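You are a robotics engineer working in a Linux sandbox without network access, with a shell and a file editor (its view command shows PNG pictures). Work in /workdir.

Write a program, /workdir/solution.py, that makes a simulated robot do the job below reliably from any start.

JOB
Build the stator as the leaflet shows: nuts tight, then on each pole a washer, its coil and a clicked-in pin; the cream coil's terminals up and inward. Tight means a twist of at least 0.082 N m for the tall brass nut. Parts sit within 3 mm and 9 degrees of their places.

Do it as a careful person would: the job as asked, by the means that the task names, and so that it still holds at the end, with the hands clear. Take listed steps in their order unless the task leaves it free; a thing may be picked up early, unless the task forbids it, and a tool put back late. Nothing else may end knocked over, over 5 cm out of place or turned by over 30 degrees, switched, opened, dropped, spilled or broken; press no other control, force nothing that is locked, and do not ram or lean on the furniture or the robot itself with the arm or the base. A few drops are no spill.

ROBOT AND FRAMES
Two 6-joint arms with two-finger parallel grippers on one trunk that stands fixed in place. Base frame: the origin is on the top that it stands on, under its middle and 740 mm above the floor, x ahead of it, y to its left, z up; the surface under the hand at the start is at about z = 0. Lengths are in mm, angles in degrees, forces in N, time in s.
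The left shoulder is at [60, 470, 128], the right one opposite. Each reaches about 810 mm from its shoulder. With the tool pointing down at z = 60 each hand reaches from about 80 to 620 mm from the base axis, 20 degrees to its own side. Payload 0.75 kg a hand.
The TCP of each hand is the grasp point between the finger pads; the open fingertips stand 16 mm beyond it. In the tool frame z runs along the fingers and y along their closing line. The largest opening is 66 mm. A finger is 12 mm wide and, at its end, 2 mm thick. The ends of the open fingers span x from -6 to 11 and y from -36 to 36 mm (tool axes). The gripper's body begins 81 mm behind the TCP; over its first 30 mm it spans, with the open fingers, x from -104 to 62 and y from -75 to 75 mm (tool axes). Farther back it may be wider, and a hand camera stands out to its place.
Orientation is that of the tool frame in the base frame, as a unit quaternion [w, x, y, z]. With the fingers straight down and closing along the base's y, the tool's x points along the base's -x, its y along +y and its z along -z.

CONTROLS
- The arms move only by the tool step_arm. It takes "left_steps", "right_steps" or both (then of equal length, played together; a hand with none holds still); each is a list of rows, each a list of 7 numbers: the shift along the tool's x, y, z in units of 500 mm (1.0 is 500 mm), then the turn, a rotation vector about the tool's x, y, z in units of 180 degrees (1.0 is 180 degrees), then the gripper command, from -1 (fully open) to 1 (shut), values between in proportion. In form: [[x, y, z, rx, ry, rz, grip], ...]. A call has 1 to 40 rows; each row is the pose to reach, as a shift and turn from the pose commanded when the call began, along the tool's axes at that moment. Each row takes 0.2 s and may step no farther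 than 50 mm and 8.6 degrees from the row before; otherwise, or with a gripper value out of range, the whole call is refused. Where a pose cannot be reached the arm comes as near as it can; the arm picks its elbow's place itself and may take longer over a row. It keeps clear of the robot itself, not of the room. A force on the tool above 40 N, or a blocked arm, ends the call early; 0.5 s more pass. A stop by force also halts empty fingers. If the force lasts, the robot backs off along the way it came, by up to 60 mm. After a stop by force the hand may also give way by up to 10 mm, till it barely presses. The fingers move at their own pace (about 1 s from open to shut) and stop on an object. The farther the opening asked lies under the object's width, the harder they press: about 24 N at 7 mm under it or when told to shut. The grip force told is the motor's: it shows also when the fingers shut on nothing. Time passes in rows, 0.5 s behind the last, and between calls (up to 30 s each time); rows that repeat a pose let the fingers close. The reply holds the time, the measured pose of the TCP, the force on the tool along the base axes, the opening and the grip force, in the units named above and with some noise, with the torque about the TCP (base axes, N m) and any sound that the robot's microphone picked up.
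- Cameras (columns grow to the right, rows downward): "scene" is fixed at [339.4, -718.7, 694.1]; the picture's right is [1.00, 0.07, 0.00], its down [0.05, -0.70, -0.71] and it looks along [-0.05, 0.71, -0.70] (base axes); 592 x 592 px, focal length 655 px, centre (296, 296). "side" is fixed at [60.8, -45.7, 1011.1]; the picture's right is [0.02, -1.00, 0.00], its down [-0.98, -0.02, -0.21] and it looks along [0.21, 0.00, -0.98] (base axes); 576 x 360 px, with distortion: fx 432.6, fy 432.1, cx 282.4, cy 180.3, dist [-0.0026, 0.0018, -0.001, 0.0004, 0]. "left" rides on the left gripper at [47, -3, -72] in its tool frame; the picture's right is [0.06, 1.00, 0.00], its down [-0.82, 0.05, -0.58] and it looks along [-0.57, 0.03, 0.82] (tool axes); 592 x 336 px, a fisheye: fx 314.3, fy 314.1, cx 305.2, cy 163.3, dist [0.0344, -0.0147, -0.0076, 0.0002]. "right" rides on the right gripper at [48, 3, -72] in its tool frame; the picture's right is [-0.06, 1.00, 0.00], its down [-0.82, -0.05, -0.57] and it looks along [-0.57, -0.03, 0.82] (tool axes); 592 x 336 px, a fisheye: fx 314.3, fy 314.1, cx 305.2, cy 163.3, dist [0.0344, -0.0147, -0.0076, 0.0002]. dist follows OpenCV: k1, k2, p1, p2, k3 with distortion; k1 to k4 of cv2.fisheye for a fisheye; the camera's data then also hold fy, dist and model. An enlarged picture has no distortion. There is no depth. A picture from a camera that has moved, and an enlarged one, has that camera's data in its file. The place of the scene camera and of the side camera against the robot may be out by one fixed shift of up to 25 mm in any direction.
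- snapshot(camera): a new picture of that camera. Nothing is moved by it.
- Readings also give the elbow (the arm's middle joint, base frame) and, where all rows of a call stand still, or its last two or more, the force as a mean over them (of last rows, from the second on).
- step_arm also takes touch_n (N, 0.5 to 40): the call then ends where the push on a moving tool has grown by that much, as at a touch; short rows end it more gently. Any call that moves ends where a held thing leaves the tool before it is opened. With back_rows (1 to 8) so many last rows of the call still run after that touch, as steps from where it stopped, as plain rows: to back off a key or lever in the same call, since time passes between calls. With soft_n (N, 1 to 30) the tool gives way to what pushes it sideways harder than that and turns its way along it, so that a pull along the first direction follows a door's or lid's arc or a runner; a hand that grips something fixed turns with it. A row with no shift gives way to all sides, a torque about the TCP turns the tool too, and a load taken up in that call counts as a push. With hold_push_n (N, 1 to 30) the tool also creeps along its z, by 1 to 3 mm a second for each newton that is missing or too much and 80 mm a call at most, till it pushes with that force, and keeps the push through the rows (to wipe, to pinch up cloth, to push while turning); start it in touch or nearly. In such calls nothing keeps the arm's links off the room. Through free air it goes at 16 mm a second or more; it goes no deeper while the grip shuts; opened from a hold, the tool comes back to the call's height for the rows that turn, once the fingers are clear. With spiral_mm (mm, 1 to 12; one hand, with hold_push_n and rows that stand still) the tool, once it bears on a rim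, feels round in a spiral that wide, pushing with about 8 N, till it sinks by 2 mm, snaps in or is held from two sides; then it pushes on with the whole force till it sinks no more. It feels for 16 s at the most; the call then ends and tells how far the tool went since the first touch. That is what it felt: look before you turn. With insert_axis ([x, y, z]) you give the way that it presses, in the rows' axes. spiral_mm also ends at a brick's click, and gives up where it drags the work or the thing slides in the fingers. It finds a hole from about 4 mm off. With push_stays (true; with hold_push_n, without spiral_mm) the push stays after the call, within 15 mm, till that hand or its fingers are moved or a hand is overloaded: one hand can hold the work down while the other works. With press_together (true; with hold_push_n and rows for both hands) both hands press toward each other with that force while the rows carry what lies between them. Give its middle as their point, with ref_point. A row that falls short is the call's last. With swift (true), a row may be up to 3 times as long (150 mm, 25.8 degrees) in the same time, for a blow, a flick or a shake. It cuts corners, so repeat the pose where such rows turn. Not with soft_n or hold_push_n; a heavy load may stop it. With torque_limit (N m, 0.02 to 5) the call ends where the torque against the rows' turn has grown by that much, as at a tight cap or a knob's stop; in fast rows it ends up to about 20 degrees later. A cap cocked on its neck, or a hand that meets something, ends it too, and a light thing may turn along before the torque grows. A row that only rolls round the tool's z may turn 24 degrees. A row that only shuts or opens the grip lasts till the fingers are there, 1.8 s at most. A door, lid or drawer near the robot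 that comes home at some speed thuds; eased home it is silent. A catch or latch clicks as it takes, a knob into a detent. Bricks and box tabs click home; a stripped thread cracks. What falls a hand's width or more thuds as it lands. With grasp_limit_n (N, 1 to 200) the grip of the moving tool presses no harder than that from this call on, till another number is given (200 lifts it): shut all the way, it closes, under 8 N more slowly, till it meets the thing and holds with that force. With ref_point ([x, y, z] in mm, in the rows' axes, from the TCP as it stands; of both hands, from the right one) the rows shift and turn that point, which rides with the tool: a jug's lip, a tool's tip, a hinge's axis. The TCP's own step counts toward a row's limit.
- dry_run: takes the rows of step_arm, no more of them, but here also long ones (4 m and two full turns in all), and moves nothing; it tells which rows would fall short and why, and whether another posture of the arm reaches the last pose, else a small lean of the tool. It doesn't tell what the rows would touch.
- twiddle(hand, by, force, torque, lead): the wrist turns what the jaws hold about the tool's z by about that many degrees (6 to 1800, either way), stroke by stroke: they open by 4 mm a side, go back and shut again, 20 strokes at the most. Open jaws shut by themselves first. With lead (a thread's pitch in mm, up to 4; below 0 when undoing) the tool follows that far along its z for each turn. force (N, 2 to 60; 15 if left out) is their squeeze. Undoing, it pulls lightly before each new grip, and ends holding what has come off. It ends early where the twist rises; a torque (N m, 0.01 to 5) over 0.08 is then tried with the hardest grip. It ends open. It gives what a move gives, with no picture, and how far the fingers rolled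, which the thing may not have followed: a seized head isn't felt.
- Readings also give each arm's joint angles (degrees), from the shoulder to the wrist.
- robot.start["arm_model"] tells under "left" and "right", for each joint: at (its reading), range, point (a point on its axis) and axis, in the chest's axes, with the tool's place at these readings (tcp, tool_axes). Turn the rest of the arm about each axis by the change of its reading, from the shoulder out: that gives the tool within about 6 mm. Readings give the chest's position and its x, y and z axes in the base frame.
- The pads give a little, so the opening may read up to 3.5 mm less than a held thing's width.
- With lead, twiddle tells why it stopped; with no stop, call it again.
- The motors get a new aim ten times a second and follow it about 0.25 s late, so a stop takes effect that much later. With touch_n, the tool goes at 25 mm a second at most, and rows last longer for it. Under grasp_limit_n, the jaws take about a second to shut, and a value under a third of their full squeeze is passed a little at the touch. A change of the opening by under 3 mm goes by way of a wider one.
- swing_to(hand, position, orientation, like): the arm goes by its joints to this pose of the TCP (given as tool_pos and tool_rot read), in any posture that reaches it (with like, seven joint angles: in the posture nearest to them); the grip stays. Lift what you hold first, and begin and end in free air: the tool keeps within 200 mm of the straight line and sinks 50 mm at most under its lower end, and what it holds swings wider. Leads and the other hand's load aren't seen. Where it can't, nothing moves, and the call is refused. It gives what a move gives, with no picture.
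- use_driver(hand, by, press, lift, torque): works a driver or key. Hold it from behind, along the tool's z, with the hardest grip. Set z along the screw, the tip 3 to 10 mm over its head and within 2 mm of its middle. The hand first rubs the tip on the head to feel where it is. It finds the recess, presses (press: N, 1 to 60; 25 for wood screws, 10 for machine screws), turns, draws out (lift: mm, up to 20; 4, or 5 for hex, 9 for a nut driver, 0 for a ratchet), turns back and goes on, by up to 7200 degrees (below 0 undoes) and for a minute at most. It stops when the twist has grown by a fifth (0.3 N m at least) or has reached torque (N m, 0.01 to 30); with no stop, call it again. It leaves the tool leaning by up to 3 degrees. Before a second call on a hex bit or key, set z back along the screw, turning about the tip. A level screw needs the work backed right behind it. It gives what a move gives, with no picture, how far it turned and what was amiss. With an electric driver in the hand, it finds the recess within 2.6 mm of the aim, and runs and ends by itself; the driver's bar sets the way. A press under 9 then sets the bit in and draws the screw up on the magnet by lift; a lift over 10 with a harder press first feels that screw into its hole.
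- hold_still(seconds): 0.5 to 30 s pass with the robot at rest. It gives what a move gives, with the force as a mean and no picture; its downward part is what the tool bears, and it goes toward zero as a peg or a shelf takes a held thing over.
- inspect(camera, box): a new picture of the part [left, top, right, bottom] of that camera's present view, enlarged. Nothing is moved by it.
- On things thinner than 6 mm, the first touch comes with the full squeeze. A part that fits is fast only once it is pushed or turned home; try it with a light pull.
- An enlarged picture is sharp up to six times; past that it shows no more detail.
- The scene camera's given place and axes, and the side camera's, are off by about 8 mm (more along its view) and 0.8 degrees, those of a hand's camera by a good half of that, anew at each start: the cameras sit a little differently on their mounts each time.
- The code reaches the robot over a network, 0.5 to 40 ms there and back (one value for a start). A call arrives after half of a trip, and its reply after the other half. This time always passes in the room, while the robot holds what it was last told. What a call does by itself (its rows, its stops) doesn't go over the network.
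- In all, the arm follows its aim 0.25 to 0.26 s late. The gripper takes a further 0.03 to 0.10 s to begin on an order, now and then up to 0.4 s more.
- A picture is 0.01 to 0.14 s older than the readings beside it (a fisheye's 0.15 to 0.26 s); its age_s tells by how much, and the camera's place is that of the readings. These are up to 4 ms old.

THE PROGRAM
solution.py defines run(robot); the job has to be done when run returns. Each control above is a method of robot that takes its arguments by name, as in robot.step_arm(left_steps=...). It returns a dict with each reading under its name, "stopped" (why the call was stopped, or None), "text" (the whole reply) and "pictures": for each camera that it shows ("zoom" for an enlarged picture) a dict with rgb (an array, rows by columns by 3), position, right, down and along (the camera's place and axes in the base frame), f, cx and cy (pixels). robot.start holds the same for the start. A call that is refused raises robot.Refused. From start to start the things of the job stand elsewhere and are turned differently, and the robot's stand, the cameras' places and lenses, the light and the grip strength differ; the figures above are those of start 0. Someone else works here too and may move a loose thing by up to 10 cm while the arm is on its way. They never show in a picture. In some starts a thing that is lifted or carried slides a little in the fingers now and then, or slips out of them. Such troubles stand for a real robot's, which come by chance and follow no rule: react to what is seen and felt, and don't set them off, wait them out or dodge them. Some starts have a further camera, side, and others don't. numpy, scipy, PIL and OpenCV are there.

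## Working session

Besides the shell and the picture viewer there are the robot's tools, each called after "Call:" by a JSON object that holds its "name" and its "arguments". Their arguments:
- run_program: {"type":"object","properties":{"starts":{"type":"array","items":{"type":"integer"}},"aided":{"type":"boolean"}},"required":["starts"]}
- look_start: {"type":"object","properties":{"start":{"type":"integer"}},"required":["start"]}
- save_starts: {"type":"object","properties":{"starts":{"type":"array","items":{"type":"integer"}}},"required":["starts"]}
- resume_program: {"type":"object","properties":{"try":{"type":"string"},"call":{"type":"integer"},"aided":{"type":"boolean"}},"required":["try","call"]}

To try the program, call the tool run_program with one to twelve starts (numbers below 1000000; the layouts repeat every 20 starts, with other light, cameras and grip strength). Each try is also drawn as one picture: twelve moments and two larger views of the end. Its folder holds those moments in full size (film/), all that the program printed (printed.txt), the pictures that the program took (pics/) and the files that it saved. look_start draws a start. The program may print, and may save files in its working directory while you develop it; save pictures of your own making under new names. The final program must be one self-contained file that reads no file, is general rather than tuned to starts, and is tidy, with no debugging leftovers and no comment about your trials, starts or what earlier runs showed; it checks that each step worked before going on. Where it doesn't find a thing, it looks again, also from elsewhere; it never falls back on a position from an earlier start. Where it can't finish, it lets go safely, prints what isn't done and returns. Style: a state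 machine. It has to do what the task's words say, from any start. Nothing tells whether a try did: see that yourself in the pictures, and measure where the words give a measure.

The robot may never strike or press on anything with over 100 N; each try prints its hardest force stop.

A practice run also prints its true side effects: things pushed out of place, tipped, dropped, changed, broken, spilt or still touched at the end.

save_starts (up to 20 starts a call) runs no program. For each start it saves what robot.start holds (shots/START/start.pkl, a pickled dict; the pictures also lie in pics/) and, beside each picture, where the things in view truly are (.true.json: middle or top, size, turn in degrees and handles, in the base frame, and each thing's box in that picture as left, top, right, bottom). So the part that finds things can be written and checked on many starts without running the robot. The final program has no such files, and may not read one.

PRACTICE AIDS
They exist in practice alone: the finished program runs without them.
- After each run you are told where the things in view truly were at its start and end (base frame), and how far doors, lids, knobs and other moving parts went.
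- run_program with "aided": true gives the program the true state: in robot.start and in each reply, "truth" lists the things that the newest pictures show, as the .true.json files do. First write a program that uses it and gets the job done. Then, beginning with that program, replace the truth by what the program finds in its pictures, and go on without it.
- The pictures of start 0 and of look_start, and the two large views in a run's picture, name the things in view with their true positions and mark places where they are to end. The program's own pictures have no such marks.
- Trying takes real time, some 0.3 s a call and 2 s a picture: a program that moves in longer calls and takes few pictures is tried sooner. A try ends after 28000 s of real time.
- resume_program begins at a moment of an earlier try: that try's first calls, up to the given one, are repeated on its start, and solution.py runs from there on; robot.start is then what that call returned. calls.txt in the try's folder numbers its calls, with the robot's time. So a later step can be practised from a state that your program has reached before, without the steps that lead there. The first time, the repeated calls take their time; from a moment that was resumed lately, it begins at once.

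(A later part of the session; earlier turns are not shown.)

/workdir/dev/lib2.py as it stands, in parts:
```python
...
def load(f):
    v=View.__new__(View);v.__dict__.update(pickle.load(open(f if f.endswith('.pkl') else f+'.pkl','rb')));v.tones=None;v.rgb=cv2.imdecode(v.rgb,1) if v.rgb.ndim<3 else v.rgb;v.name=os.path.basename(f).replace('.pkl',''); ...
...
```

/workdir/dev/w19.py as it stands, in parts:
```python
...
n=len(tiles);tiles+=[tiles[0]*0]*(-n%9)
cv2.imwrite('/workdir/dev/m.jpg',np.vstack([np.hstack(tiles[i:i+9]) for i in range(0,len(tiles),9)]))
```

Call:
{"name": "run_program", "arguments": {"starts": [60,61,62,63,64,65,66,67,68,69,70,71], "aided": false}}

```text
start 60: the program ran to its end; ended at 1574 s after 951 calls; force stops 0; side effects: none; picture: runs/044_start60/film.png
truly, at the start (base frame, mm): five-pole core middle [424.0, 154.0, 6.0], turned -114.0 degrees; red pole washer middle [288.0, -194.0, 19.0], turned -86.0 degrees; cream source coil middle [180.0, -41.0, 18.0], turned -53.0 degrees; red pole washer middle [290.0, -226.0, 19.0], turned -86.0 degrees; copper lighting coil middle [218.0, 130.0, 15.0], turned 35.0 degrees; red pole washer middle [292.0, -258.0, 19.0], turned -86.0 degrees; green charging coil middle [245.0, 286.0, 15.0], turned 74.0 degrees; red pole washer middle [295.0, -290.0, 19.0], turned -86.0 degrees; green charging coil middle [463.0, 28.0, 15.0], turned 13.0 degrees; red pole washer middle [297.0, -322.0, 19.0], turned -86.0 degrees; copper lighting coil middle [211.0, 29.0, 15.0], turned -79.0 degrees; black pickup middle [78.0, -301.0, 14.0], turned 126.0 degrees; tall brass nut middle [462.0, -31.0, 6.0], turned 74.0 degrees; tall brass nut middle [395.0, -393.0, 6.0], turned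 136.0 degrees; yellow locking pin middle [259.0, -71.0, 11.0], turned -61.0 degrees; yellow locking pin middle [272.0, 55.0, 11.0], turned 102.0 degrees
truly, at the end (base frame, mm): five-pole core middle [344.0, -50.0, 48.0], turned -91.0 degrees; red pole washer middle [370.0, -68.0, 47.0], turned -37.0 degrees; cream source coil middle [310.0, -50.0, 51.0], turned 179.0 degrees; red pole washer middle [339.0, -23.0, 47.0], turned -73.0 degrees; copper lighting coil middle [336.0, -13.0, 47.0], turned 107.0 degrees; red pole washer middle [319.0, -50.0, 47.0], turned 179.0 degrees; green charging coil middle [379.0, -27.0, 47.0], turned -145.0 degrees; red pole washer middle [339.0, -77.0, 47.0], turned -109.0 degrees; green charging coil middle [379.0, -74.0, 47.0], turned 143.0 degrees; red pole washer middle [371.0, -33.0, 47.0], turned -145.0 degrees; copper lighting coil middle [335.0, -87.0, 47.0], turned 71.0 degrees; black pickup middle [410.0, -50.0, 40.0], turned 90.0 degrees; tall brass nut middle [355.0, -71.0, 60.0], turned 66.0 degrees; tall brass nut middle [355.0, -30.0, 60.0], turned 27.0 degrees; yellow locking pin middle [392.0, -84.0, 54.0], turned 105.0 degrees; yellow locking pin middle [331.0, 3.0, 54.0], turned -48.0 degrees
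The stator is built.

start 61: the program ran to its end; ended at 1769 s after 1080 calls; force stops 0; side effects: none; picture: runs/044_start61/film.png
truly, at the start (base frame, mm): five-pole core middle [526.0, 252.0, 6.0], turned 86.0 degrees; red pole washer middle [170.0, -124.0, 19.0], turned -102.0 degrees; cream source coil middle [225.0, 111.0, 18.0], turned -145.0 degrees; red pole washer middle [164.0, -156.0, 19.0], turned -102.0 degrees; copper lighting coil middle [344.0, 147.0, 15.0], turned 92.0 degrees; red pole washer middle [157.0, -187.0, 19.0], turned -102.0 degrees; green charging coil middle [331.0, 189.0, 15.0], turned 86.0 degrees; red pole washer middle [151.0, -218.0, 19.0], turned -102.0 degrees; green charging coil middle [122.0, 294.0, 15.0], turned -23.0 degrees; red pole washer middle [144.0, -249.0, 19.0], turned -102.0 degrees; copper lighting coil middle [451.0, -37.0, 15.0], turned -171.0 degrees; black pickup middle [241.0, -32.0, 14.0], turned -165.0 degrees; tall brass nut middle [316.0, 75.0, 6.0], turned -86.0 degrees; tall brass nut middle [540.0, -325.0, 6.0], turned 84.0 degrees; yellow locking pin middle [446.0, -155.0, 11.0], turned 100.0 degrees; yellow locking pin middle [436.0, -106.0, 11.0], turned 110.0 degrees
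truly, at the end (base frame, mm): five-pole core middle [344.0, -50.0, 48.0], turned -90.0 degrees; red pole washer middle [338.0, -77.0, 47.0], turned -108.0 degrees; cream source coil middle [310.0, -49.0, 51.0], turned -180.0 degrees; red pole washer middle [371.0, -67.0, 47.0], turned -35.0 degrees; copper lighting coil middle [335.0, -12.0, 47.0], turned 108.0 degrees; red pole washer middle [338.0, -22.0, 47.0], turned -71.0 degrees; green charging coil middle [380.0, -72.0, 47.0], turned 145.0 degrees; red pole washer middle [319.0, -50.0, 47.0], turned -180.0 degrees; green charging coil middle [380.0, -27.0, 47.0], turned -144.0 degrees; red pole washer middle [371.0, -33.0, 47.0], turned -144.0 degrees; copper lighting coil middle [335.0, -87.0, 47.0], turned -108.0 degrees; black pickup middle [410.0, -50.0, 40.0], turned -91.0 degrees; tall brass nut middle [355.0, -30.0, 60.0], turned -19.0 degrees; tall brass nut middle [355.0, -71.0, 60.0], turned 81.0 degrees; yellow locking pin middle [292.0, -50.0, 54.0], turned -77.0 degrees; yellow locking pin middle [331.0, -103.0, 54.0], turned 102.0 degrees
The stator is built.

start 62: the program ran to its end; ended at 1582 s after 964 calls; force stops 0; side effects: none; picture: runs/044_start62/film.png
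truly, at the start (base frame, mm): five-pole core middle [379.0, 125.0, 6.0], turned -96.0 degrees; red pole washer middle [230.0, -245.0, 19.0], turned -104.0 degrees; cream source coil middle [400.0, -99.0, 18.0], turned -7.0 degrees; red pole washer middle [222.0, -276.0, 19.0], turned -104.0 degrees; copper lighting coil middle [382.0, 273.0, 15.0], turned 167.0 degrees; red pole washer middle [215.0, -307.0, 19.0], turned -104.0 degrees; green charging coil middle [226.0, 83.0, 15.0], turned -13.0 degrees; red pole washer middle [207.0, -338.0, 19.0], turned -104.0 degrees; green charging coil middle [186.0, 18.0, 15.0], turned 91.0 degrees; red pole washer middle [199.0, -370.0, 19.0], turned -104.0 degrees; copper lighting coil middle [266.0, 150.0, 15.0], turned -91.0 degrees; black pickup middle [160.0, -174.0, 14.0], turned -72.0 degrees; tall brass nut middle [435.0, -214.0, 6.0], turned 124.0 degrees; tall brass nut middle [317.0, -414.0, 6.0], turned -93.0 degrees; yellow locking pin middle [94.0, -236.0, 11.0], turned -107.0 degrees; yellow locking pin middle [193.0, -88.0, 11.0], turned -163.0 degrees
truly, at the end (base frame, mm): five-pole core middle [294.0, -50.0, 48.0], turned -91.0 degrees; red pole washer middle [290.0, -22.0, 47.0], turned 107.0 degrees; cream source coil middle [260.0, -50.0, 51.0], turned 179.0 degrees; red pole washer middle [288.0, -78.0, 47.0], turned -109.0 degrees; copper lighting coil middle [287.0, -13.0, 47.0], turned 107.0 degrees; red pole washer middle [322.0, -34.0, 47.0], turned -145.0 degrees; green charging coil middle [330.0, -28.0, 47.0], turned -145.0 degrees; red pole washer middle [322.0, -67.0, 47.0], turned 143.0 degrees; green charging coil middle [329.0, -74.0, 47.0], turned 143.0 degrees; red pole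 washer middle [269.0, -50.0, 47.0], turned -1.0 degrees; copper lighting coil middle [285.0, -87.0, 47.0], turned -109.0 degrees; black pickup middle [360.0, -50.0, 40.0], turned -89.0 degrees; tall brass nut middle [305.0, -71.0, 60.0], turned 123.0 degrees; tall brass nut middle [305.0, -30.0, 60.0], turned 21.0 degrees; yellow locking pin middle [242.0, -50.0, 54.0], turned -122.0 degrees; yellow locking pin middle [280.0, -103.0, 54.0], turned -47.0 degrees
The stator is built.

start 63: the program ran to its end; ended at 1621 s after 1026 calls; force stops 0; side effects: none; picture: runs/044_start63/film.png
truly, at the start (base frame, mm): five-pole core middle [289.0, 210.0, 6.0], turned -125.0 degrees; red pole washer middle [289.0, -191.0, 19.0], turned -98.0 degrees; cream source coil middle [218.0, -13.0, 18.0], turned -4.0 degrees; red pole washer middle [285.0, -222.0, 19.0], turned -98.0 degrees; copper lighting coil middle [242.0, 68.0, 15.0], turned 43.0 degrees; red pole washer middle [281.0, -254.0, 19.0], turned -98.0 degrees; green charging coil middle [164.0, -168.0, 15.0], turned -85.0 degrees; red pole washer middle [276.0, -286.0, 19.0], turned -98.0 degrees; green charging coil middle [340.0, 87.0, 15.0], turned -70.0 degrees; red pole washer middle [272.0, -318.0, 19.0], turned -98.0 degrees; copper lighting coil middle [81.0, 47.0, 15.0], turned -154.0 degrees; black pickup middle [594.0, -317.0, 14.0], turned -54.0 degrees; tall brass nut middle [258.0, -143.0, 6.0], turned 80.0 degrees; tall brass nut middle [403.0, 60.0, 6.0], turned -35.0 degrees; yellow locking pin middle [554.0, -217.0, 11.0], turned 79.0 degrees; yellow locking pin middle [470.0, -383.0, 11.0], turned -21.0 degrees
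truly, at the end (base frame, mm): five-pole core middle [345.0, -50.0, 48.0], turned -89.0 degrees; red pole washer middle [340.0, -78.0, 47.0], turned -107.0 degrees; cream source coil middle [310.0, -50.0, 51.0], turned -179.0 degrees; red pole washer middle [372.0, -67.0, 47.0], turned -35.0 degrees; copper lighting coil middle [335.0, -13.0, 47.0], turned 109.0 degrees; red pole washer middle [338.0, -23.0, 47.0], turned -71.0 degrees; green charging coil middle [379.0, -26.0, 47.0], turned -143.0 degrees; red pole washer middle [372.0, -34.0, 47.0], turned 37.0 degrees; green charging coil middle [380.0, -73.0, 47.0], turned -35.0 degrees; red pole washer middle [319.0, -51.0, 47.0], turned -179.0 degrees; copper lighting coil middle [336.0, -87.0, 47.0], turned 73.0 degrees; black pickup middle [410.0, -50.0, 40.0], turned 90.0 degrees; tall brass nut middle [355.0, -71.0, 60.0], turned 61.0 degrees; tall brass nut middle [355.0, -30.0, 60.0], turned -93.0 degrees; yellow locking pin middle [293.0, -51.0, 54.0], turned 64.0 degrees; yellow locking pin middle [332.0, -103.0, 54.0], turned -168.0 degrees
The stator is built.

start 64: the program ran to its end; ended at 1802 s after 1097 calls; force stops 0; side effects: none; picture: runs/044_start64/film.png
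truly, at the start (base frame, mm): five-pole core middle [421.0, 267.0, 6.0], turned 5.0 degrees; red pole washer middle [170.0, -142.0, 19.0], turned -106.0 degrees; cream source coil middle [409.0, 108.0, 18.0], turned -121.0 degrees; red pole washer middle [161.0, -173.0, 19.0], turned -106.0 degrees; copper lighting coil middle [298.0, 261.0, 15.0], turned -171.0 degrees; red pole washer middle [152.0, -204.0, 19.0], turned -106.0 degrees; green charging coil middle [245.0, 131.0, 15.0], turned -136.0 degrees; red pole washer middle [143.0, -234.0, 19.0], turned -106.0 degrees; green charging coil middle [254.0, 38.0, 15.0], turned -157.0 degrees; red pole washer middle [135.0, -265.0, 19.0], turned -106.0 degrees; copper lighting coil middle [130.0, -54.0, 15.0], turned 53.0 degrees; black pickup middle [476.0, -227.0, 14.0], turned 42.0 degrees; tall brass nut middle [462.0, -378.0, 6.0], turned -129.0 degrees; tall brass nut middle [348.0, -368.0, 6.0], turned -164.0 degrees; yellow locking pin middle [440.0, 38.0, 11.0], turned 88.0 degrees; yellow locking pin middle [345.0, 118.0, 11.0], turned -88.0 degrees
truly, at the end (base frame, mm): five-pole core middle [345.0, -50.0, 48.0], turned -90.0 degrees; red pole washer middle [339.0, -23.0, 47.0], turned -72.0 degrees; cream source coil middle [311.0, -50.0, 51.0], turned 180.0 degrees; red pole washer middle [339.0, -78.0, 47.0], turned -108.0 degrees; copper lighting coil middle [337.0, -13.0, 47.0], turned 107.0 degrees; red pole washer middle [320.0, -49.0, 47.0], turned 180.0 degrees; green charging coil middle [380.0, -74.0, 47.0], turned -37.0 degrees; red pole washer middle [371.0, -68.0, 47.0], turned -36.0 degrees; green charging coil middle [380.0, -27.0, 47.0], turned -144.0 degrees; red pole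 washer middle [371.0, -33.0, 47.0], turned -144.0 degrees; copper lighting coil middle [335.0, -87.0, 47.0], turned 72.0 degrees; black pickup middle [410.0, -50.0, 40.0], turned 91.0 degrees; tall brass nut middle [355.0, -71.0, 60.0], turned 143.0 degrees; tall brass nut middle [355.0, -30.0, 60.0], turned -79.0 degrees; yellow locking pin middle [331.0, 3.0, 55.0], turned 14.0 degrees; yellow locking pin middle [393.0, -18.0, 55.0], turned 36.0 degrees
The stator is built.

start 65: the program ran to its end; ended at 1763 s after 1075 calls; force stops 0; side effects: none; picture: runs/044_start65/film.png
truly, at the start (base frame, mm): five-pole core middle [424.0, 247.0, 6.0], turned -9.0 degrees; red pole washer middle [242.0, 9.0, 19.0], turned -87.0 degrees; cream source coil middle [221.0, 183.0, 18.0], turned -100.0 degrees; red pole washer middle [243.0, -23.0, 19.0], turned -87.0 degrees; copper lighting coil middle [156.0, 201.0, 15.0], turned -44.0 degrees; red pole washer middle [245.0, -55.0, 19.0], turned -87.0 degrees; green charging coil middle [160.0, -6.0, 15.0], turned -16.0 degrees; red pole washer middle [246.0, -87.0, 19.0], turned -87.0 degrees; green charging coil middle [59.0, 270.0, 15.0], turned 41.0 degrees; red pole washer middle [248.0, -119.0, 19.0], turned -87.0 degrees; copper lighting coil middle [289.0, 175.0, 15.0], turned 132.0 degrees; black pickup middle [165.0, -81.0, 14.0], turned 124.0 degrees; tall brass nut middle [499.0, 81.0, 6.0], turned -165.0 degrees; tall brass nut middle [400.0, -290.0, 6.0], turned 42.0 degrees; yellow locking pin middle [449.0, -205.0, 11.0], turned 17.0 degrees; yellow locking pin middle [444.0, -126.0, 11.0], turned -67.0 degrees
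truly, at the end (base frame, mm): five-pole core middle [344.0, 50.0, 48.0], turned -89.0 degrees; red pole washer middle [371.0, 67.0, 47.0], turned -143.0 degrees; cream source coil middle [310.0, 50.0, 51.0], turned -179.0 degrees; red pole washer middle [371.0, 33.0, 47.0], turned -35.0 degrees; copper lighting coil middle [336.0, 13.0, 47.0], turned -108.0 degrees; red pole washer middle [338.0, 77.0, 47.0], turned -71.0 degrees; green charging coil middle [379.0, 27.0, 47.0], turned -35.0 degrees; red pole washer middle [319.0, 49.0, 47.0], turned 1.0 degrees; green charging coil middle [379.0, 74.0, 47.0], turned -143.0 degrees; red pole washer middle [339.0, 23.0, 47.0], turned -108.0 degrees; copper lighting coil middle [335.0, 87.0, 47.0], turned 109.0 degrees; black pickup middle [410.0, 50.0, 40.0], turned 90.0 degrees; tall brass nut middle [355.0, 70.0, 60.0], turned 47.0 degrees; tall brass nut middle [355.0, 30.0, 60.0], turned 78.0 degrees; yellow locking pin middle [393.0, 18.0, 54.0], turned -4.0 degrees; yellow locking pin middle [332.0, -3.0, 54.0], turned 74.0 degrees
The stator is built.

start 66: the program ran to its end; ended at 1648 s after 1007 calls; force stops 0; side effects: none; picture: runs/044_start66/film.png
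truly, at the start (base frame, mm): five-pole core middle [306.0, 221.0, 6.0], turned -9.0 degrees; red pole washer middle [225.0, -122.0, 19.0], turned -82.0 degrees; cream source coil middle [116.0, 161.0, 18.0], turned -147.0 degrees; red pole washer middle [230.0, -154.0, 19.0], turned -82.0 degrees; copper lighting coil middle [195.0, 53.0, 15.0], turned -153.0 degrees; red pole washer middle [234.0, -186.0, 19.0], turned -82.0 degrees; green charging coil middle [139.0, 277.0, 15.0], turned 88.0 degrees; red pole washer middle [239.0, -217.0, 19.0], turned -82.0 degrees; green charging coil middle [352.0, 338.0, 15.0], turned 24.0 degrees; red pole washer middle [243.0, -249.0, 19.0], turned -82.0 degrees; copper lighting coil middle [272.0, 338.0, 15.0], turned -143.0 degrees; black pickup middle [394.0, -343.0, 14.0], turned -97.0 degrees; tall brass nut middle [418.0, -188.0, 6.0], turned 50.0 degrees; tall brass nut middle [298.0, 128.0, 6.0], turned -73.0 degrees; yellow locking pin middle [64.0, 54.0, 11.0], turned -77.0 degrees; yellow locking pin middle [108.0, -274.0, 11.0], turned -97.0 degrees
truly, at the end (base frame, mm): five-pole core middle [295.0, 0.0, 48.0], turned -90.0 degrees; red pole washer middle [269.0, 1.0, 47.0], turned 180.0 degrees; cream source coil middle [260.0, 1.0, 51.0], turned 179.0 degrees; red pole washer middle [290.0, 27.0, 47.0], turned -72.0 degrees; copper lighting coil middle [286.0, -38.0, 47.0], turned -108.0 degrees; red pole washer middle [321.0, 18.0, 47.0], turned -144.0 degrees; green charging coil middle [329.0, 23.0, 47.0], turned 36.0 degrees; red pole washer middle [290.0, -27.0, 47.0], turned -108.0 degrees; green charging coil middle [330.0, -22.0, 47.0], turned 144.0 degrees; red pole washer middle [322.0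, -16.0, 47.0], turned -36.0 degrees; copper lighting coil middle [286.0, 37.0, 47.0], turned -72.0 degrees; black pickup middle [360.0, 0.0, 40.0], turned 90.0 degrees; tall brass nut middle [305.0, -21.0, 60.0], turned 16.0 degrees; tall brass nut middle [305.0, 20.0, 60.0], turned -35.0 degrees; yellow locking pin middle [343.0, 33.0, 54.0], turned -67.0 degrees; yellow locking pin middle [343.0, -33.0, 54.0], turned 111.0 degrees
The stator is built.

start 67: the program ran to its end; ended at 1628 s after 1003 calls; force stops 0; side effects: none; picture: runs/044_start67/film.png
truly, at the start (base frame, mm): five-pole core middle [366.0, 69.0, 6.0], turned 121.0 degrees; red pole washer middle [198.0, -235.0, 19.0], turned -76.0 degrees; cream source coil middle [394.0, -168.0, 18.0], turned -18.0 degrees; red pole washer middle [206.0, -266.0, 19.0], turned -76.0 degrees; copper lighting coil middle [97.0, -19.0, 15.0], turned -141.0 degrees; red pole washer middle [213.0, -297.0, 19.0], turned -76.0 degrees; green charging coil middle [191.0, 41.0, 15.0], turned 13.0 degrees; red pole washer middle [221.0, -328.0, 19.0], turned -76.0 degrees; green charging coil middle [372.0, -239.0, 15.0], turned -42.0 degrees; red pole washer middle [229.0, -359.0, 19.0], turned -76.0 degrees; copper lighting coil middle [207.0, -42.0, 15.0], turned 171.0 degrees; black pickup middle [389.0, -446.0, 14.0], turned 145.0 degrees; tall brass nut middle [139.0, -134.0, 6.0], turned -164.0 degrees; tall brass nut middle [434.0, -131.0, 6.0], turned 66.0 degrees; yellow locking pin middle [138.0, -4.0, 11.0], turned -4.0 degrees; yellow locking pin middle [337.0, -416.0, 11.0], turned 36.0 degrees
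truly, at the end (base frame, mm): five-pole core middle [295.0, -100.0, 48.0], turned -90.0 degrees; red pole washer middle [269.0, -99.0, 47.0], turned 180.0 degrees; cream source coil middle [260.0, -100.0, 51.0], turned -180.0 degrees; red pole washer middle [289.0, -127.0, 47.0], turned 72.0 degrees; copper lighting coil middle [287.0, -137.0, 47.0], turned 72.0 degrees; red pole washer middle [321.0, -118.0, 47.0], turned -35.0 degrees; green charging coil middle [330.0, -77.0, 47.0], turned -145.0 degrees; red pole washer middle [289.0, -73.0, 47.0], turned 108.0 degrees; green charging coil middle [330.0, -122.0, 47.0], turned 145.0 degrees; red pole washer middle [322.0, -84.0, 47.0], turned 36.0 degrees; copper lighting coil middle [286.0, -63.0, 47.0], turned 108.0 degrees; black pickup middle [360.0, -100.0, 40.0], turned 91.0 degrees; tall brass nut middle [305.0, -80.0, 60.0], turned -19.0 degrees; tall brass nut middle [305.0, -120.0, 60.0], turned 81.0 degrees; yellow locking pin middle [281.0, -47.0, 54.0], turned -106.0 degrees; yellow locking pin middle [343.0, -132.0, 54.0], turned 158.0 degrees
The stator is built.

start 68: the program ran to its end; ended at 1516 s after 956 calls; force stops 0; side effects: none; picture: runs/044_start68/film.png
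truly, at the start (base frame, mm): five-pole core middle [215.0, 137.0, 6.0], turned 62.0 degrees; red pole washer middle [277.0, -325.0, 19.0], turned -77.0 degrees; cream source coil middle [464.0, -47.0, 18.0], turned 5.0 degrees; red pole washer middle [284.0, -357.0, 19.0], turned -77.0 degrees; copper lighting coil middle [186.0, -89.0, 15.0], turned -130.0 degrees; red pole washer middle [291.0, -388.0, 19.0], turned -77.0 degrees; green charging coil middle [486.0, -105.0, 15.0], turned 18.0 degrees; red pole washer middle [299.0, -419.0, 19.0], turned -77.0 degrees; green charging coil middle [431.0, -288.0, 15.0], turned -170.0 degrees; red pole washer middle [306.0, -450.0, 19.0], turned -77.0 degrees; copper lighting coil middle [250.0, 7.0, 15.0], turned 46.0 degrees; black pickup middle [173.0, -162.0, 14.0], turned 42.0 degrees; tall brass nut middle [415.0, -382.0, 6.0], turned -158.0 degrees; tall brass nut middle [486.0, -152.0, 6.0], turned -71.0 degrees; yellow locking pin middle [490.0, -388.0, 11.0], turned 49.0 degrees; yellow locking pin middle [250.0, -249.0, 11.0], turned -7.0 degrees
truly, at the end (base frame, mm): five-pole core middle [345.0, -150.0, 48.0], turned -90.0 degrees; red pole washer middle [372.0, -134.0, 47.0], turned -144.0 degrees; cream source coil middle [311.0, -149.0, 51.0], turned -180.0 degrees; red pole washer middle [320.0, -149.0, 47.0], turned -180.0 degrees; copper lighting coil middle [336.0, -113.0, 47.0], turned 108.0 degrees; red pole washer middle [371.0, -168.0, 47.0], turned -36.0 degrees; green charging coil middle [380.0, -174.0, 47.0], turned 144.0 degrees; red pole washer middle [339.0, -177.0, 47.0], turned 72.0 degrees; green charging coil middle [380.0, -128.0, 47.0], turned -144.0 degrees; red pole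 washer middle [339.0, -123.0, 47.0], turned 108.0 degrees; copper lighting coil middle [337.0, -187.0, 47.0], turned 72.0 degrees; black pickup middle [410.0, -150.0, 40.0], turned 91.0 degrees; tall brass nut middle [355.0, -170.0, 60.0], turned 12.0 degrees; tall brass nut middle [355.0, -130.0, 60.0], turned -141.0 degrees; yellow locking pin middle [293.0, -150.0, 54.0], turned -66.0 degrees; yellow locking pin middle [393.0, -182.0, 54.0], turned -11.0 degrees
The stator is built.

start 69: the program ran to its end; ended at 1594 s after 937 calls; force stops 0; side effects: none; picture: runs/044_start69/film.png
truly, at the start (base frame, mm): five-pole core middle [442.0, 247.0, 6.0], turned 2.0 degrees; red pole washer middle [147.0, -7.0, 19.0], turned -81.0 degrees; cream source coil middle [204.0, 84.0, 18.0], turned 3.0 degrees; red pole washer middle [152.0, -39.0, 19.0], turned -81.0 degrees; copper lighting coil middle [124.0, 69.0, 15.0], turned -42.0 degrees; red pole washer middle [157.0, -71.0, 19.0], turned -81.0 degrees; green charging coil middle [337.0, 206.0, 15.0], turned -112.0 degrees; red pole washer middle [162.0, -102.0, 19.0], turned -81.0 degrees; green charging coil middle [459.0, 132.0, 15.0], turned -167.0 degrees; red pole washer middle [167.0, -134.0, 19.0], turned -81.0 degrees; copper lighting coil middle [481.0, 6.0, 15.0], turned 104.0 degrees; black pickup middle [465.0, 55.0, 14.0], turned -127.0 degrees; tall brass nut middle [216.0, 40.0, 6.0], turned 51.0 degrees; tall brass nut middle [535.0, -211.0, 6.0], turned -29.0 degrees; yellow locking pin middle [429.0, -232.0, 11.0], turned 168.0 degrees; yellow locking pin middle [272.0, -103.0, 11.0], turned -29.0 degrees
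truly, at the end (base frame, mm): five-pole core middle [345.0, 50.0, 48.0], turned -89.0 degrees; red pole washer middle [372.0, 33.0, 47.0], turned -35.0 degrees; cream source coil middle [310.0, 48.0, 51.0], turned -179.0 degrees; red pole washer middle [371.0, 67.0, 47.0], turned -143.0 degrees; copper lighting coil middle [337.0, 12.0, 47.0], turned -107.0 degrees; red pole washer middle [339.0, 77.0, 47.0], turned -71.0 degrees; green charging coil middle [381.0, 28.0, 47.0], turned 145.0 degrees; red pole washer middle [319.0, 48.0, 47.0], turned 1.0 degrees; green charging coil middle [379.0, 74.0, 47.0], turned 37.0 degrees; red pole washer middle [340.0, 22.0, 47.0], turned -107.0 degrees; copper lighting coil middle [335.0, 87.0, 47.0], turned 110.0 degrees; black pickup middle [410.0, 50.0, 40.0], turned 90.0 degrees; tall brass nut middle [355.0, 70.0, 60.0], turned -15.0 degrees; tall brass nut middle [355.0, 29.0, 60.0], turned -10.0 degrees; yellow locking pin middle [394.0, 18.0, 54.0], turned 143.0 degrees; yellow locking pin middle [392.0, 83.0, 54.0], turned -104.0 degrees
The stator is built.

start 70: the program ran to its end; ended at 1775 s after 1031 calls; force stops 0; side effects: none; picture: runs/044_start70/film.png
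truly, at the start (base frame, mm): five-pole core middle [58.0, 148.0, 6.0], turned 26.0 degrees; red pole washer middle [196.0, -156.0, 19.0], turned -113.0 degrees; cream source coil middle [396.0, 1.0, 18.0], turned 139.0 degrees; red pole washer middle [183.0, -186.0, 19.0], turned -113.0 degrees; copper lighting coil middle [128.0, -34.0, 15.0], turned 79.0 degrees; red pole washer middle [171.0, -215.0, 19.0], turned -113.0 degrees; green charging coil middle [216.0, 0.0, 15.0], turned -10.0 degrees; red pole washer middle [158.0, -245.0, 19.0], turned -113.0 degrees; green charging coil middle [386.0, 212.0, 15.0], turned -22.0 degrees; red pole washer middle [146.0, -274.0, 19.0], turned -113.0 degrees; copper lighting coil middle [181.0, -91.0, 15.0], turned -60.0 degrees; black pickup middle [55.0, -231.0, 14.0], turned 170.0 degrees; tall brass nut middle [193.0, -47.0, 6.0], turned -70.0 degrees; tall brass nut middle [431.0, -173.0, 6.0], turned 2.0 degrees; yellow locking pin middle [400.0, 76.0, 6.0], turned 125.0 degrees; yellow locking pin middle [425.0, 93.0, 11.0], turned -32.0 degrees
truly, at the end (base frame, mm): five-pole core middle [295.0, 0.0, 48.0], turned -90.0 degrees; red pole washer middle [270.0, -1.0, 47.0], turned -180.0 degrees; cream source coil middle [260.0, 0.0, 51.0], turned -179.0 degrees; red pole washer middle [289.0, -28.0, 47.0], turned -108.0 degrees; copper lighting coil middle [286.0, 37.0, 47.0], turned 108.0 degrees; red pole washer middle [321.0, 17.0, 47.0], turned -144.0 degrees; green charging coil middle [331.0, -23.0, 47.0], turned 146.0 degrees; red pole washer middle [290.0, 27.0, 47.0], turned -72.0 degrees; green charging coil middle [330.0, 23.0, 47.0], turned -144.0 degrees; red pole washer middle [322.0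, -17.0, 47.0], turned -35.0 degrees; copper lighting coil middle [286.0, -37.0, 47.0], turned 72.0 degrees; black pickup middle [360.0, 0.0, 40.0], turned 90.0 degrees; tall brass nut middle [305.0, -21.0, 60.0], turned 88.0 degrees; tall brass nut middle [305.0, 20.0, 60.0], turned 148.0 degrees; yellow locking pin middle [281.0, 53.0, 55.0], turned -175.0 degrees; yellow locking pin middle [343.0, 33.0, 54.0], turned -179.0 degrees
The stator is built.

start 71: the program ran to its end; ended at 1590 s after 981 calls; force stops 0; side effects: none; picture: runs/044_start71/film.png
truly, at the start (base frame, mm): five-pole core middle [292.0, 253.0, 6.0], turned -67.0 degrees; red pole washer middle [175.0, -220.0, 19.0], turned -74.0 degrees; cream source coil middle [202.0, -77.0, 18.0], turned 53.0 degrees; red pole washer middle [184.0, -251.0, 19.0], turned -74.0 degrees; copper lighting coil middle [294.0, 124.0, 15.0], turned 91.0 degrees; red pole washer middle [193.0, -282.0, 19.0], turned -74.0 degrees; green charging coil middle [168.0, -146.0, 15.0], turned -97.0 degrees; red pole washer middle [201.0, -312.0, 19.0], turned -74.0 degrees; green charging coil middle [146.0, 0.0, 15.0], turned -39.0 degrees; red pole washer middle [210.0, -343.0, 19.0], turned -74.0 degrees; copper lighting coil middle [221.0, 96.0, 15.0], turned 4.0 degrees; black pickup middle [407.0, -51.0, 14.0], turned -18.0 degrees; tall brass nut middle [93.0, -63.0, 6.0], turned -50.0 degrees; tall brass nut middle [101.0, -276.0, 6.0], turned 38.0 degrees; yellow locking pin middle [541.0, -371.0, 11.0], turned -96.0 degrees; yellow locking pin middle [401.0, -356.0, 11.0], turned -67.0 degrees
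truly, at the end (base frame, mm): five-pole core middle [295.0, -50.0, 48.0], turned -90.0 degrees; red pole washer middle [288.0, -77.0, 47.0], turned -108.0 degrees; cream source coil middle [260.0, -50.0, 51.0], turned -178.0 degrees; red pole washer middle [321.0, -33.0, 47.0], turned -144.0 degrees; copper lighting coil middle [286.0, -13.0, 47.0], turned 108.0 degrees; red pole washer middle [289.0, -23.0, 47.0], turned -72.0 degrees; green charging coil middle [330.0, -74.0, 47.0], turned -36.0 degrees; red pole washer middle [269.0, -50.0, 47.0], turned -179.0 degrees; green charging coil middle [330.0, -27.0, 47.0], turned -143.0 degrees; red pole washer middle [321.0, -68.0, 47.0], turned 144.0 degrees; copper lighting coil middle [286.0, -87.0, 47.0], turned 72.0 degrees; black pickup middle [360.0, -50.0, 40.0], turned 91.0 degrees; tall brass nut middle [305.0, -30.0, 60.0], turned 81.0 degrees; tall brass nut middle [305.0, -71.0, 60.0], turned -140.0 degrees; yellow locking pin middle [281.0, -103.0, 54.0], turned 114.0 degrees; yellow locking pin middle [243.0, -50.0, 55.0], turned -179.0 degrees
The stator is built.
```

```bash
cd /workdir; cp solution.py dev/final_044.py; rm -rf src_044; cp -r src src_044; ls runs/044_start60 runs/044_start60/film; ls runs/044_start60/pics | tail -3; sed -n '1,6p;200,204p' runs/044_start60/calls.txt | cut -c1-220; du -sh runs; df -h /workdir | tail -1
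```

```text
runs/044_start60:
calls.txt
film
film.png
pics
printed.txt
solution.py

runs/044_start60/film:
00_0s.png
01_53s.png
02_97s.png
03_181s.png
04_264s.png
05_367s.png
06_560s.png
07_775s.png
08_1004s.png
09_1173s.png
10_1372s.png
11_1574s.png
983_zoom.png
984_zoom.json
984_zoom.png
1 0.8 s swing_to
2 3.9 s step_arm
3 4.6 s swing_to
4 10.1 s step_arm
5 10.2 s inspect
6 16.9 s step_arm
200 391.3 s step_arm
201 392.3 s hold_still
202 393.3 s hold_still
203 394.3 s hold_still
204 395.2 s step_arm
21G	runs
/dev/vda        252G   23G   59G  28% /
```

View /workdir/runs/044_start61/film.png

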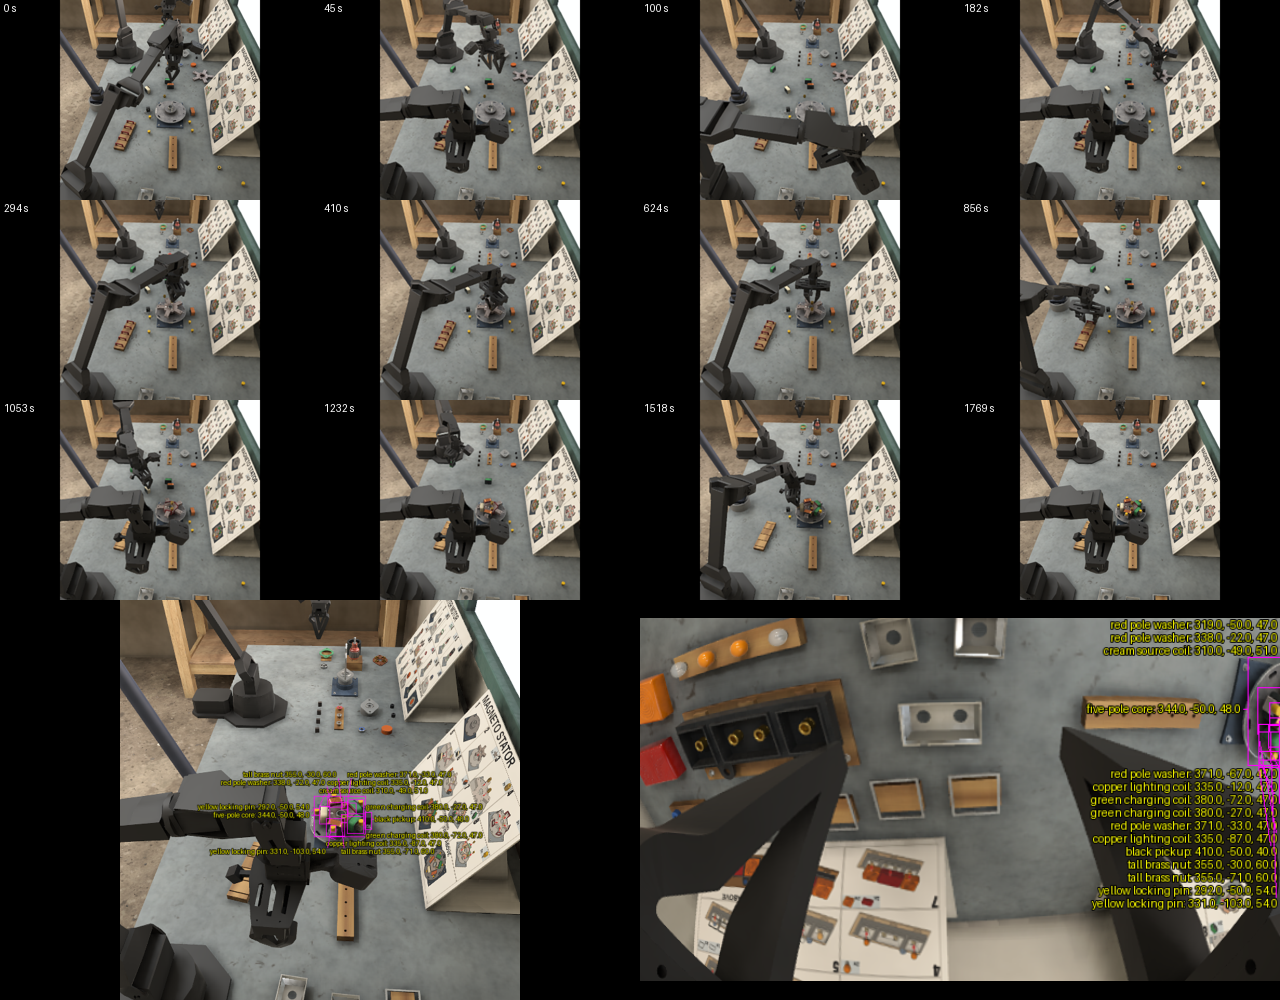

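```bash
cd /workdir && cat > dev/ends.py <<'EOF'
import sys,glob,cv2,numpy as np,re,os
tiles=[]
for d in sorted(glob.glob('/workdir/runs/%s_start*'%sys.argv[1])):
    f=sorted(glob.glob(d+'/film/11_*.png'))[-1];im=cv2.imread(f);hsv=cv2.cvtColor(im,cv2.COLOR_BGR2HSV)
    g=((hsv[...,0]>55)&(hsv[...,0]<80)&(hsv[...,1]>110)&(hsv[...,2]>60)).astype(np.float32);y=((hsv[...,0]>18)&(hsv[...,0]<32)&(hsv[...,1]>150)&(hsv[...,2]>120)).astype(np.float32)
    s=cv2.GaussianBlur(g,(0,0),16)*cv2.GaussianBlur(y,(0,0),16);r,c=np.unravel_index(s.argmax(),s.shape)
    h=im.shape[0]//13;a=cv2.resize(cv2.getRectSubPix(im,(2*h,2*h),(float(c)-h*0.2,float(r))),(300,300),interpolation=cv2.INTER_CUBIC)
    z=max(glob.glob(d+'/pics/*_zoom.png'),key=lambda p:int(os.path.basename(p).split('_')[0]));b=cv2.resize(cv2.imread(z),(300,300))
    cv2.putText(a,d.split('start')[-1],(4,20),0,0.7,(0,255,255),2);tiles.append(np.hstack([a,b]))
tiles+=[tiles[0]*0]*(-len(tiles)%3)
cv2.imwrite('/workdir/dev/m.jpg',np.vstack([np.hstack(tiles[i:i+3]) for i in range(0,len(tiles),3)]))
EOF
python dev/ends.py 044; grep -h -v " s step_arm$\| s inspect$\| s hold_still$\| s swing_to$" runs/044_start6[01]/calls.txt | cut -c1-140 | head
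```

```text
(no output)
```

View /workdir/dev/m.jpg

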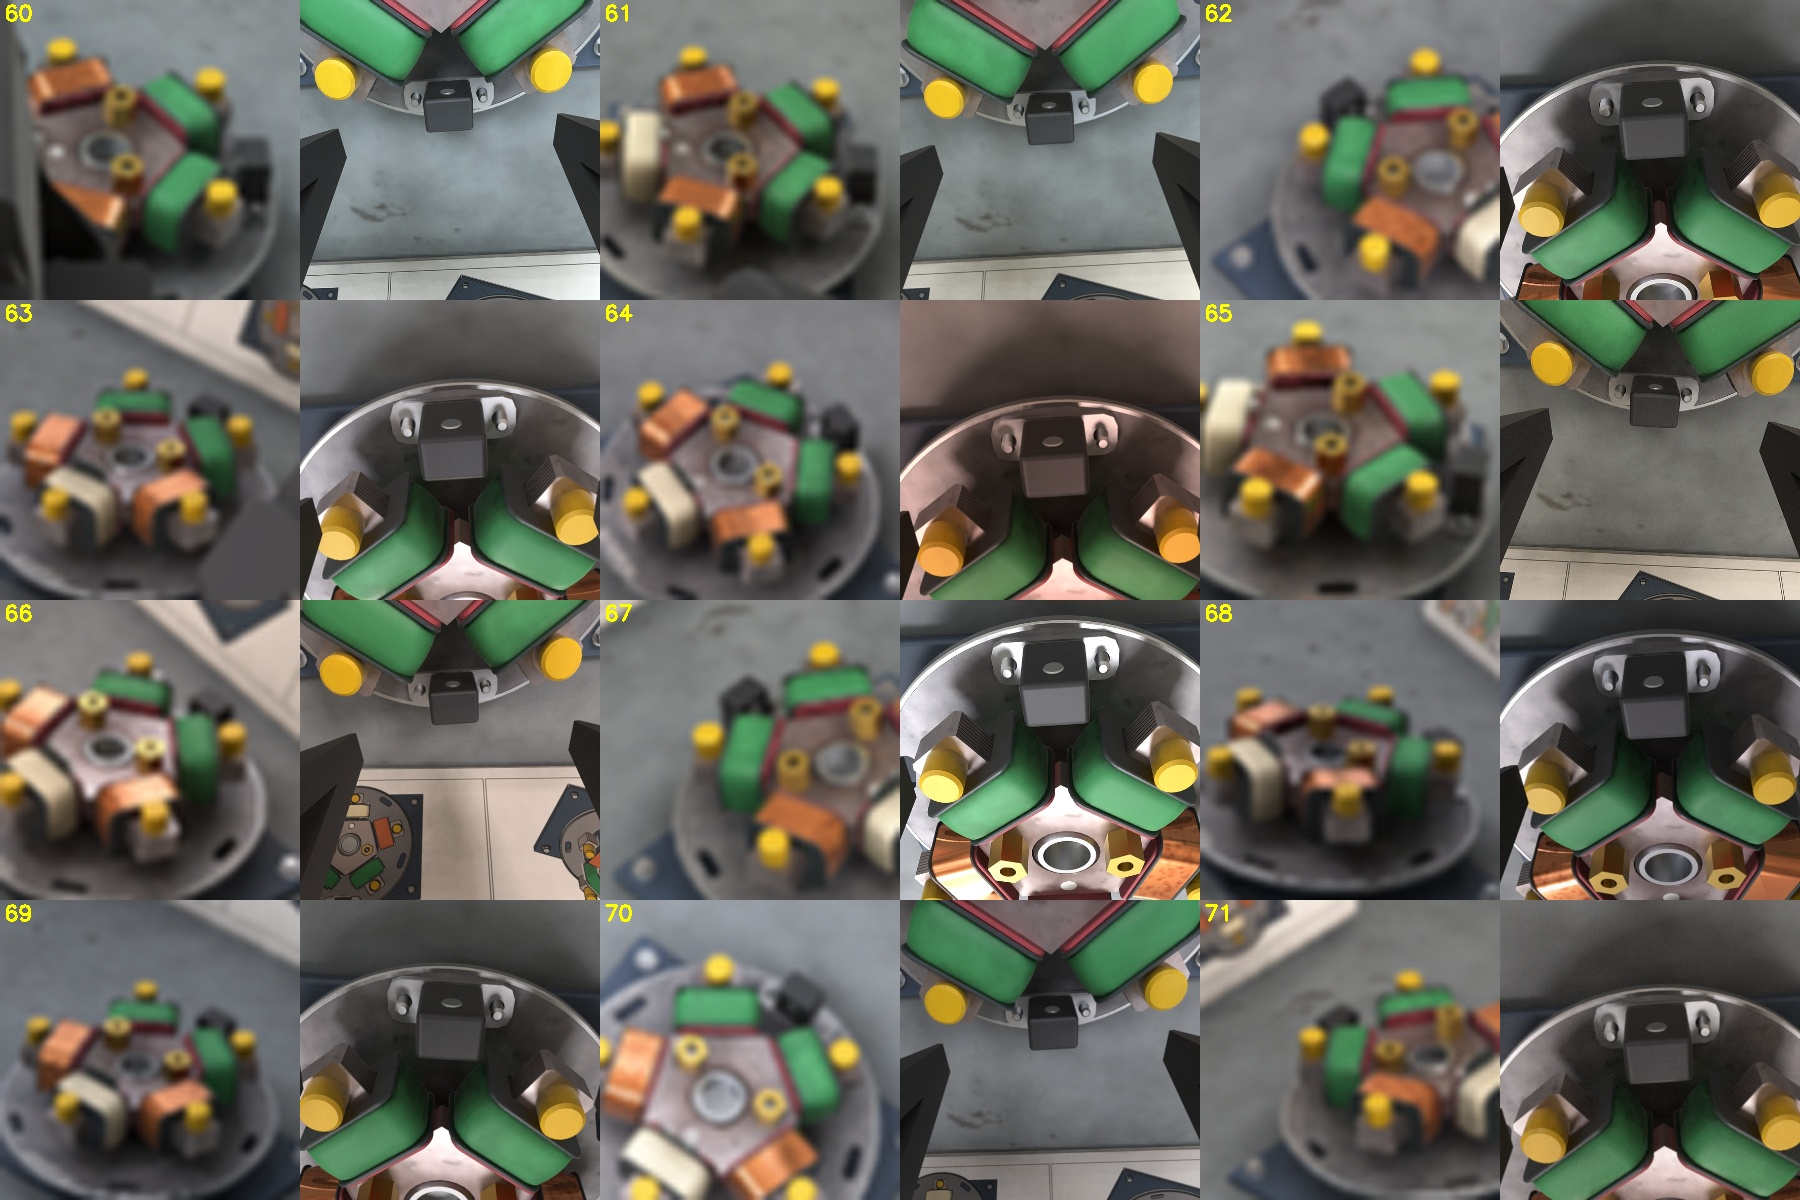

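```bash
cd /workdir && python - <<'EOF'
import glob,json,os
for d in sorted(glob.glob('runs/044_start*')):
    fs=sorted(glob.glob(d+'/pics/*_zoom.json'),key=lambda p:int(os.path.basename(p).split('_')[0]))
    L=[(int(os.path.basename(f).split('_')[0]),json.load(open(f))) for f in fs]
    import collections
    c=collections.Counter(round(j['f']) for n,j in L);w=c.most_common(1)[0][0]
    print(d[-2:],len(L),w,[n for n,j in L if round(j['f'])==w][9:])
EOF
ls shots | head -3; f=$(ls shots/*/pics/*.true.json shots/*/*.true.json 2>/dev/null | head -1); head -c 600 $f; echo; grep -c "snap\|click" runs/041_start*/log.txt; grep -h "snap\|click" runs/041_start41/log.txt | cut -c1-200
```

```text
60 132 546 [62, 64, 66, 797, 984]
61 150 546 [62, 65, 67, 69, 72, 74, 76, 79, 81, 83, 86, 825]
62 122 546 [63, 66, 68]
63 129 546 [62, 65, 67]
64 153 546 [63, 66, 68, 70, 73, 75, 78, 80, 82, 85, 87, 89, 91, 401, 731, 734]
65 135 546 [66, 68, 70, 74, 78, 917]
66 126 546 [67, 69, 71]
67 135 546 [64, 67, 69, 73, 76]
68 130 546 [63, 65, 67, 70, 72, 74]
69 128 546 [67, 69, 72]
70 140 546 [62, 65, 67, 70, 73, 76, 79, 83, 88, 92]
71 124 546 [64, 66, 68, 71]
0
1
10
{"time_s": 0.0, "things": [{"name": "five-pole core", "centre": [424.0, 154.0, 6.0], "size": [123.0, 117.0, 12.0], "yaw": -114.0, "tilt": 0, "foot_top_z": [0.0, 12.0], "box": [256, 66, 369, 169]}, {"name": "red pole washer", "centre": [288.0, -194.0, 19.0], "size": [2.0, 35.0, 27.0], "yaw": -86.0, "tilt": 0, "foot_top_z": [5.0, 32.0], "box": [1, -13, 34, 32]}, {"name": "cream source coil", "centre": [180.0, -41.0, 18.0], "size": [22.0, 37.0, 36.0], "yaw": -53.0, "tilt": 0, "foot_top_z": [0.0, 36.0], "box": [84, -146, 162, -79]}, {"name": "red pole washer", "centre": [290.0, -226.0, 19.0], "siz
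runs/041_start41/log.txt:5
runs/041_start43/log.txt:5
runs/041_start44/log.txt:5
runs/041_start46/log.txt:5
runs/041_start47/log.txt:5
runs/041_start49/log.txt:5
runs/041_start50/log.txt:5
runs/041_start51/log.txt:5
runs/041_start53/log.txt:5
runs/041_start57/log.txt:5
runs/041_start58/log.txt:5
runs/041_start59/log.txt:5
     #940  ['heard: snap']
     #977  ['heard: snap']
     #1005  ['heard: snap']
     #1038  ['heard: snap']
     #1094  ['heard: snap']
```

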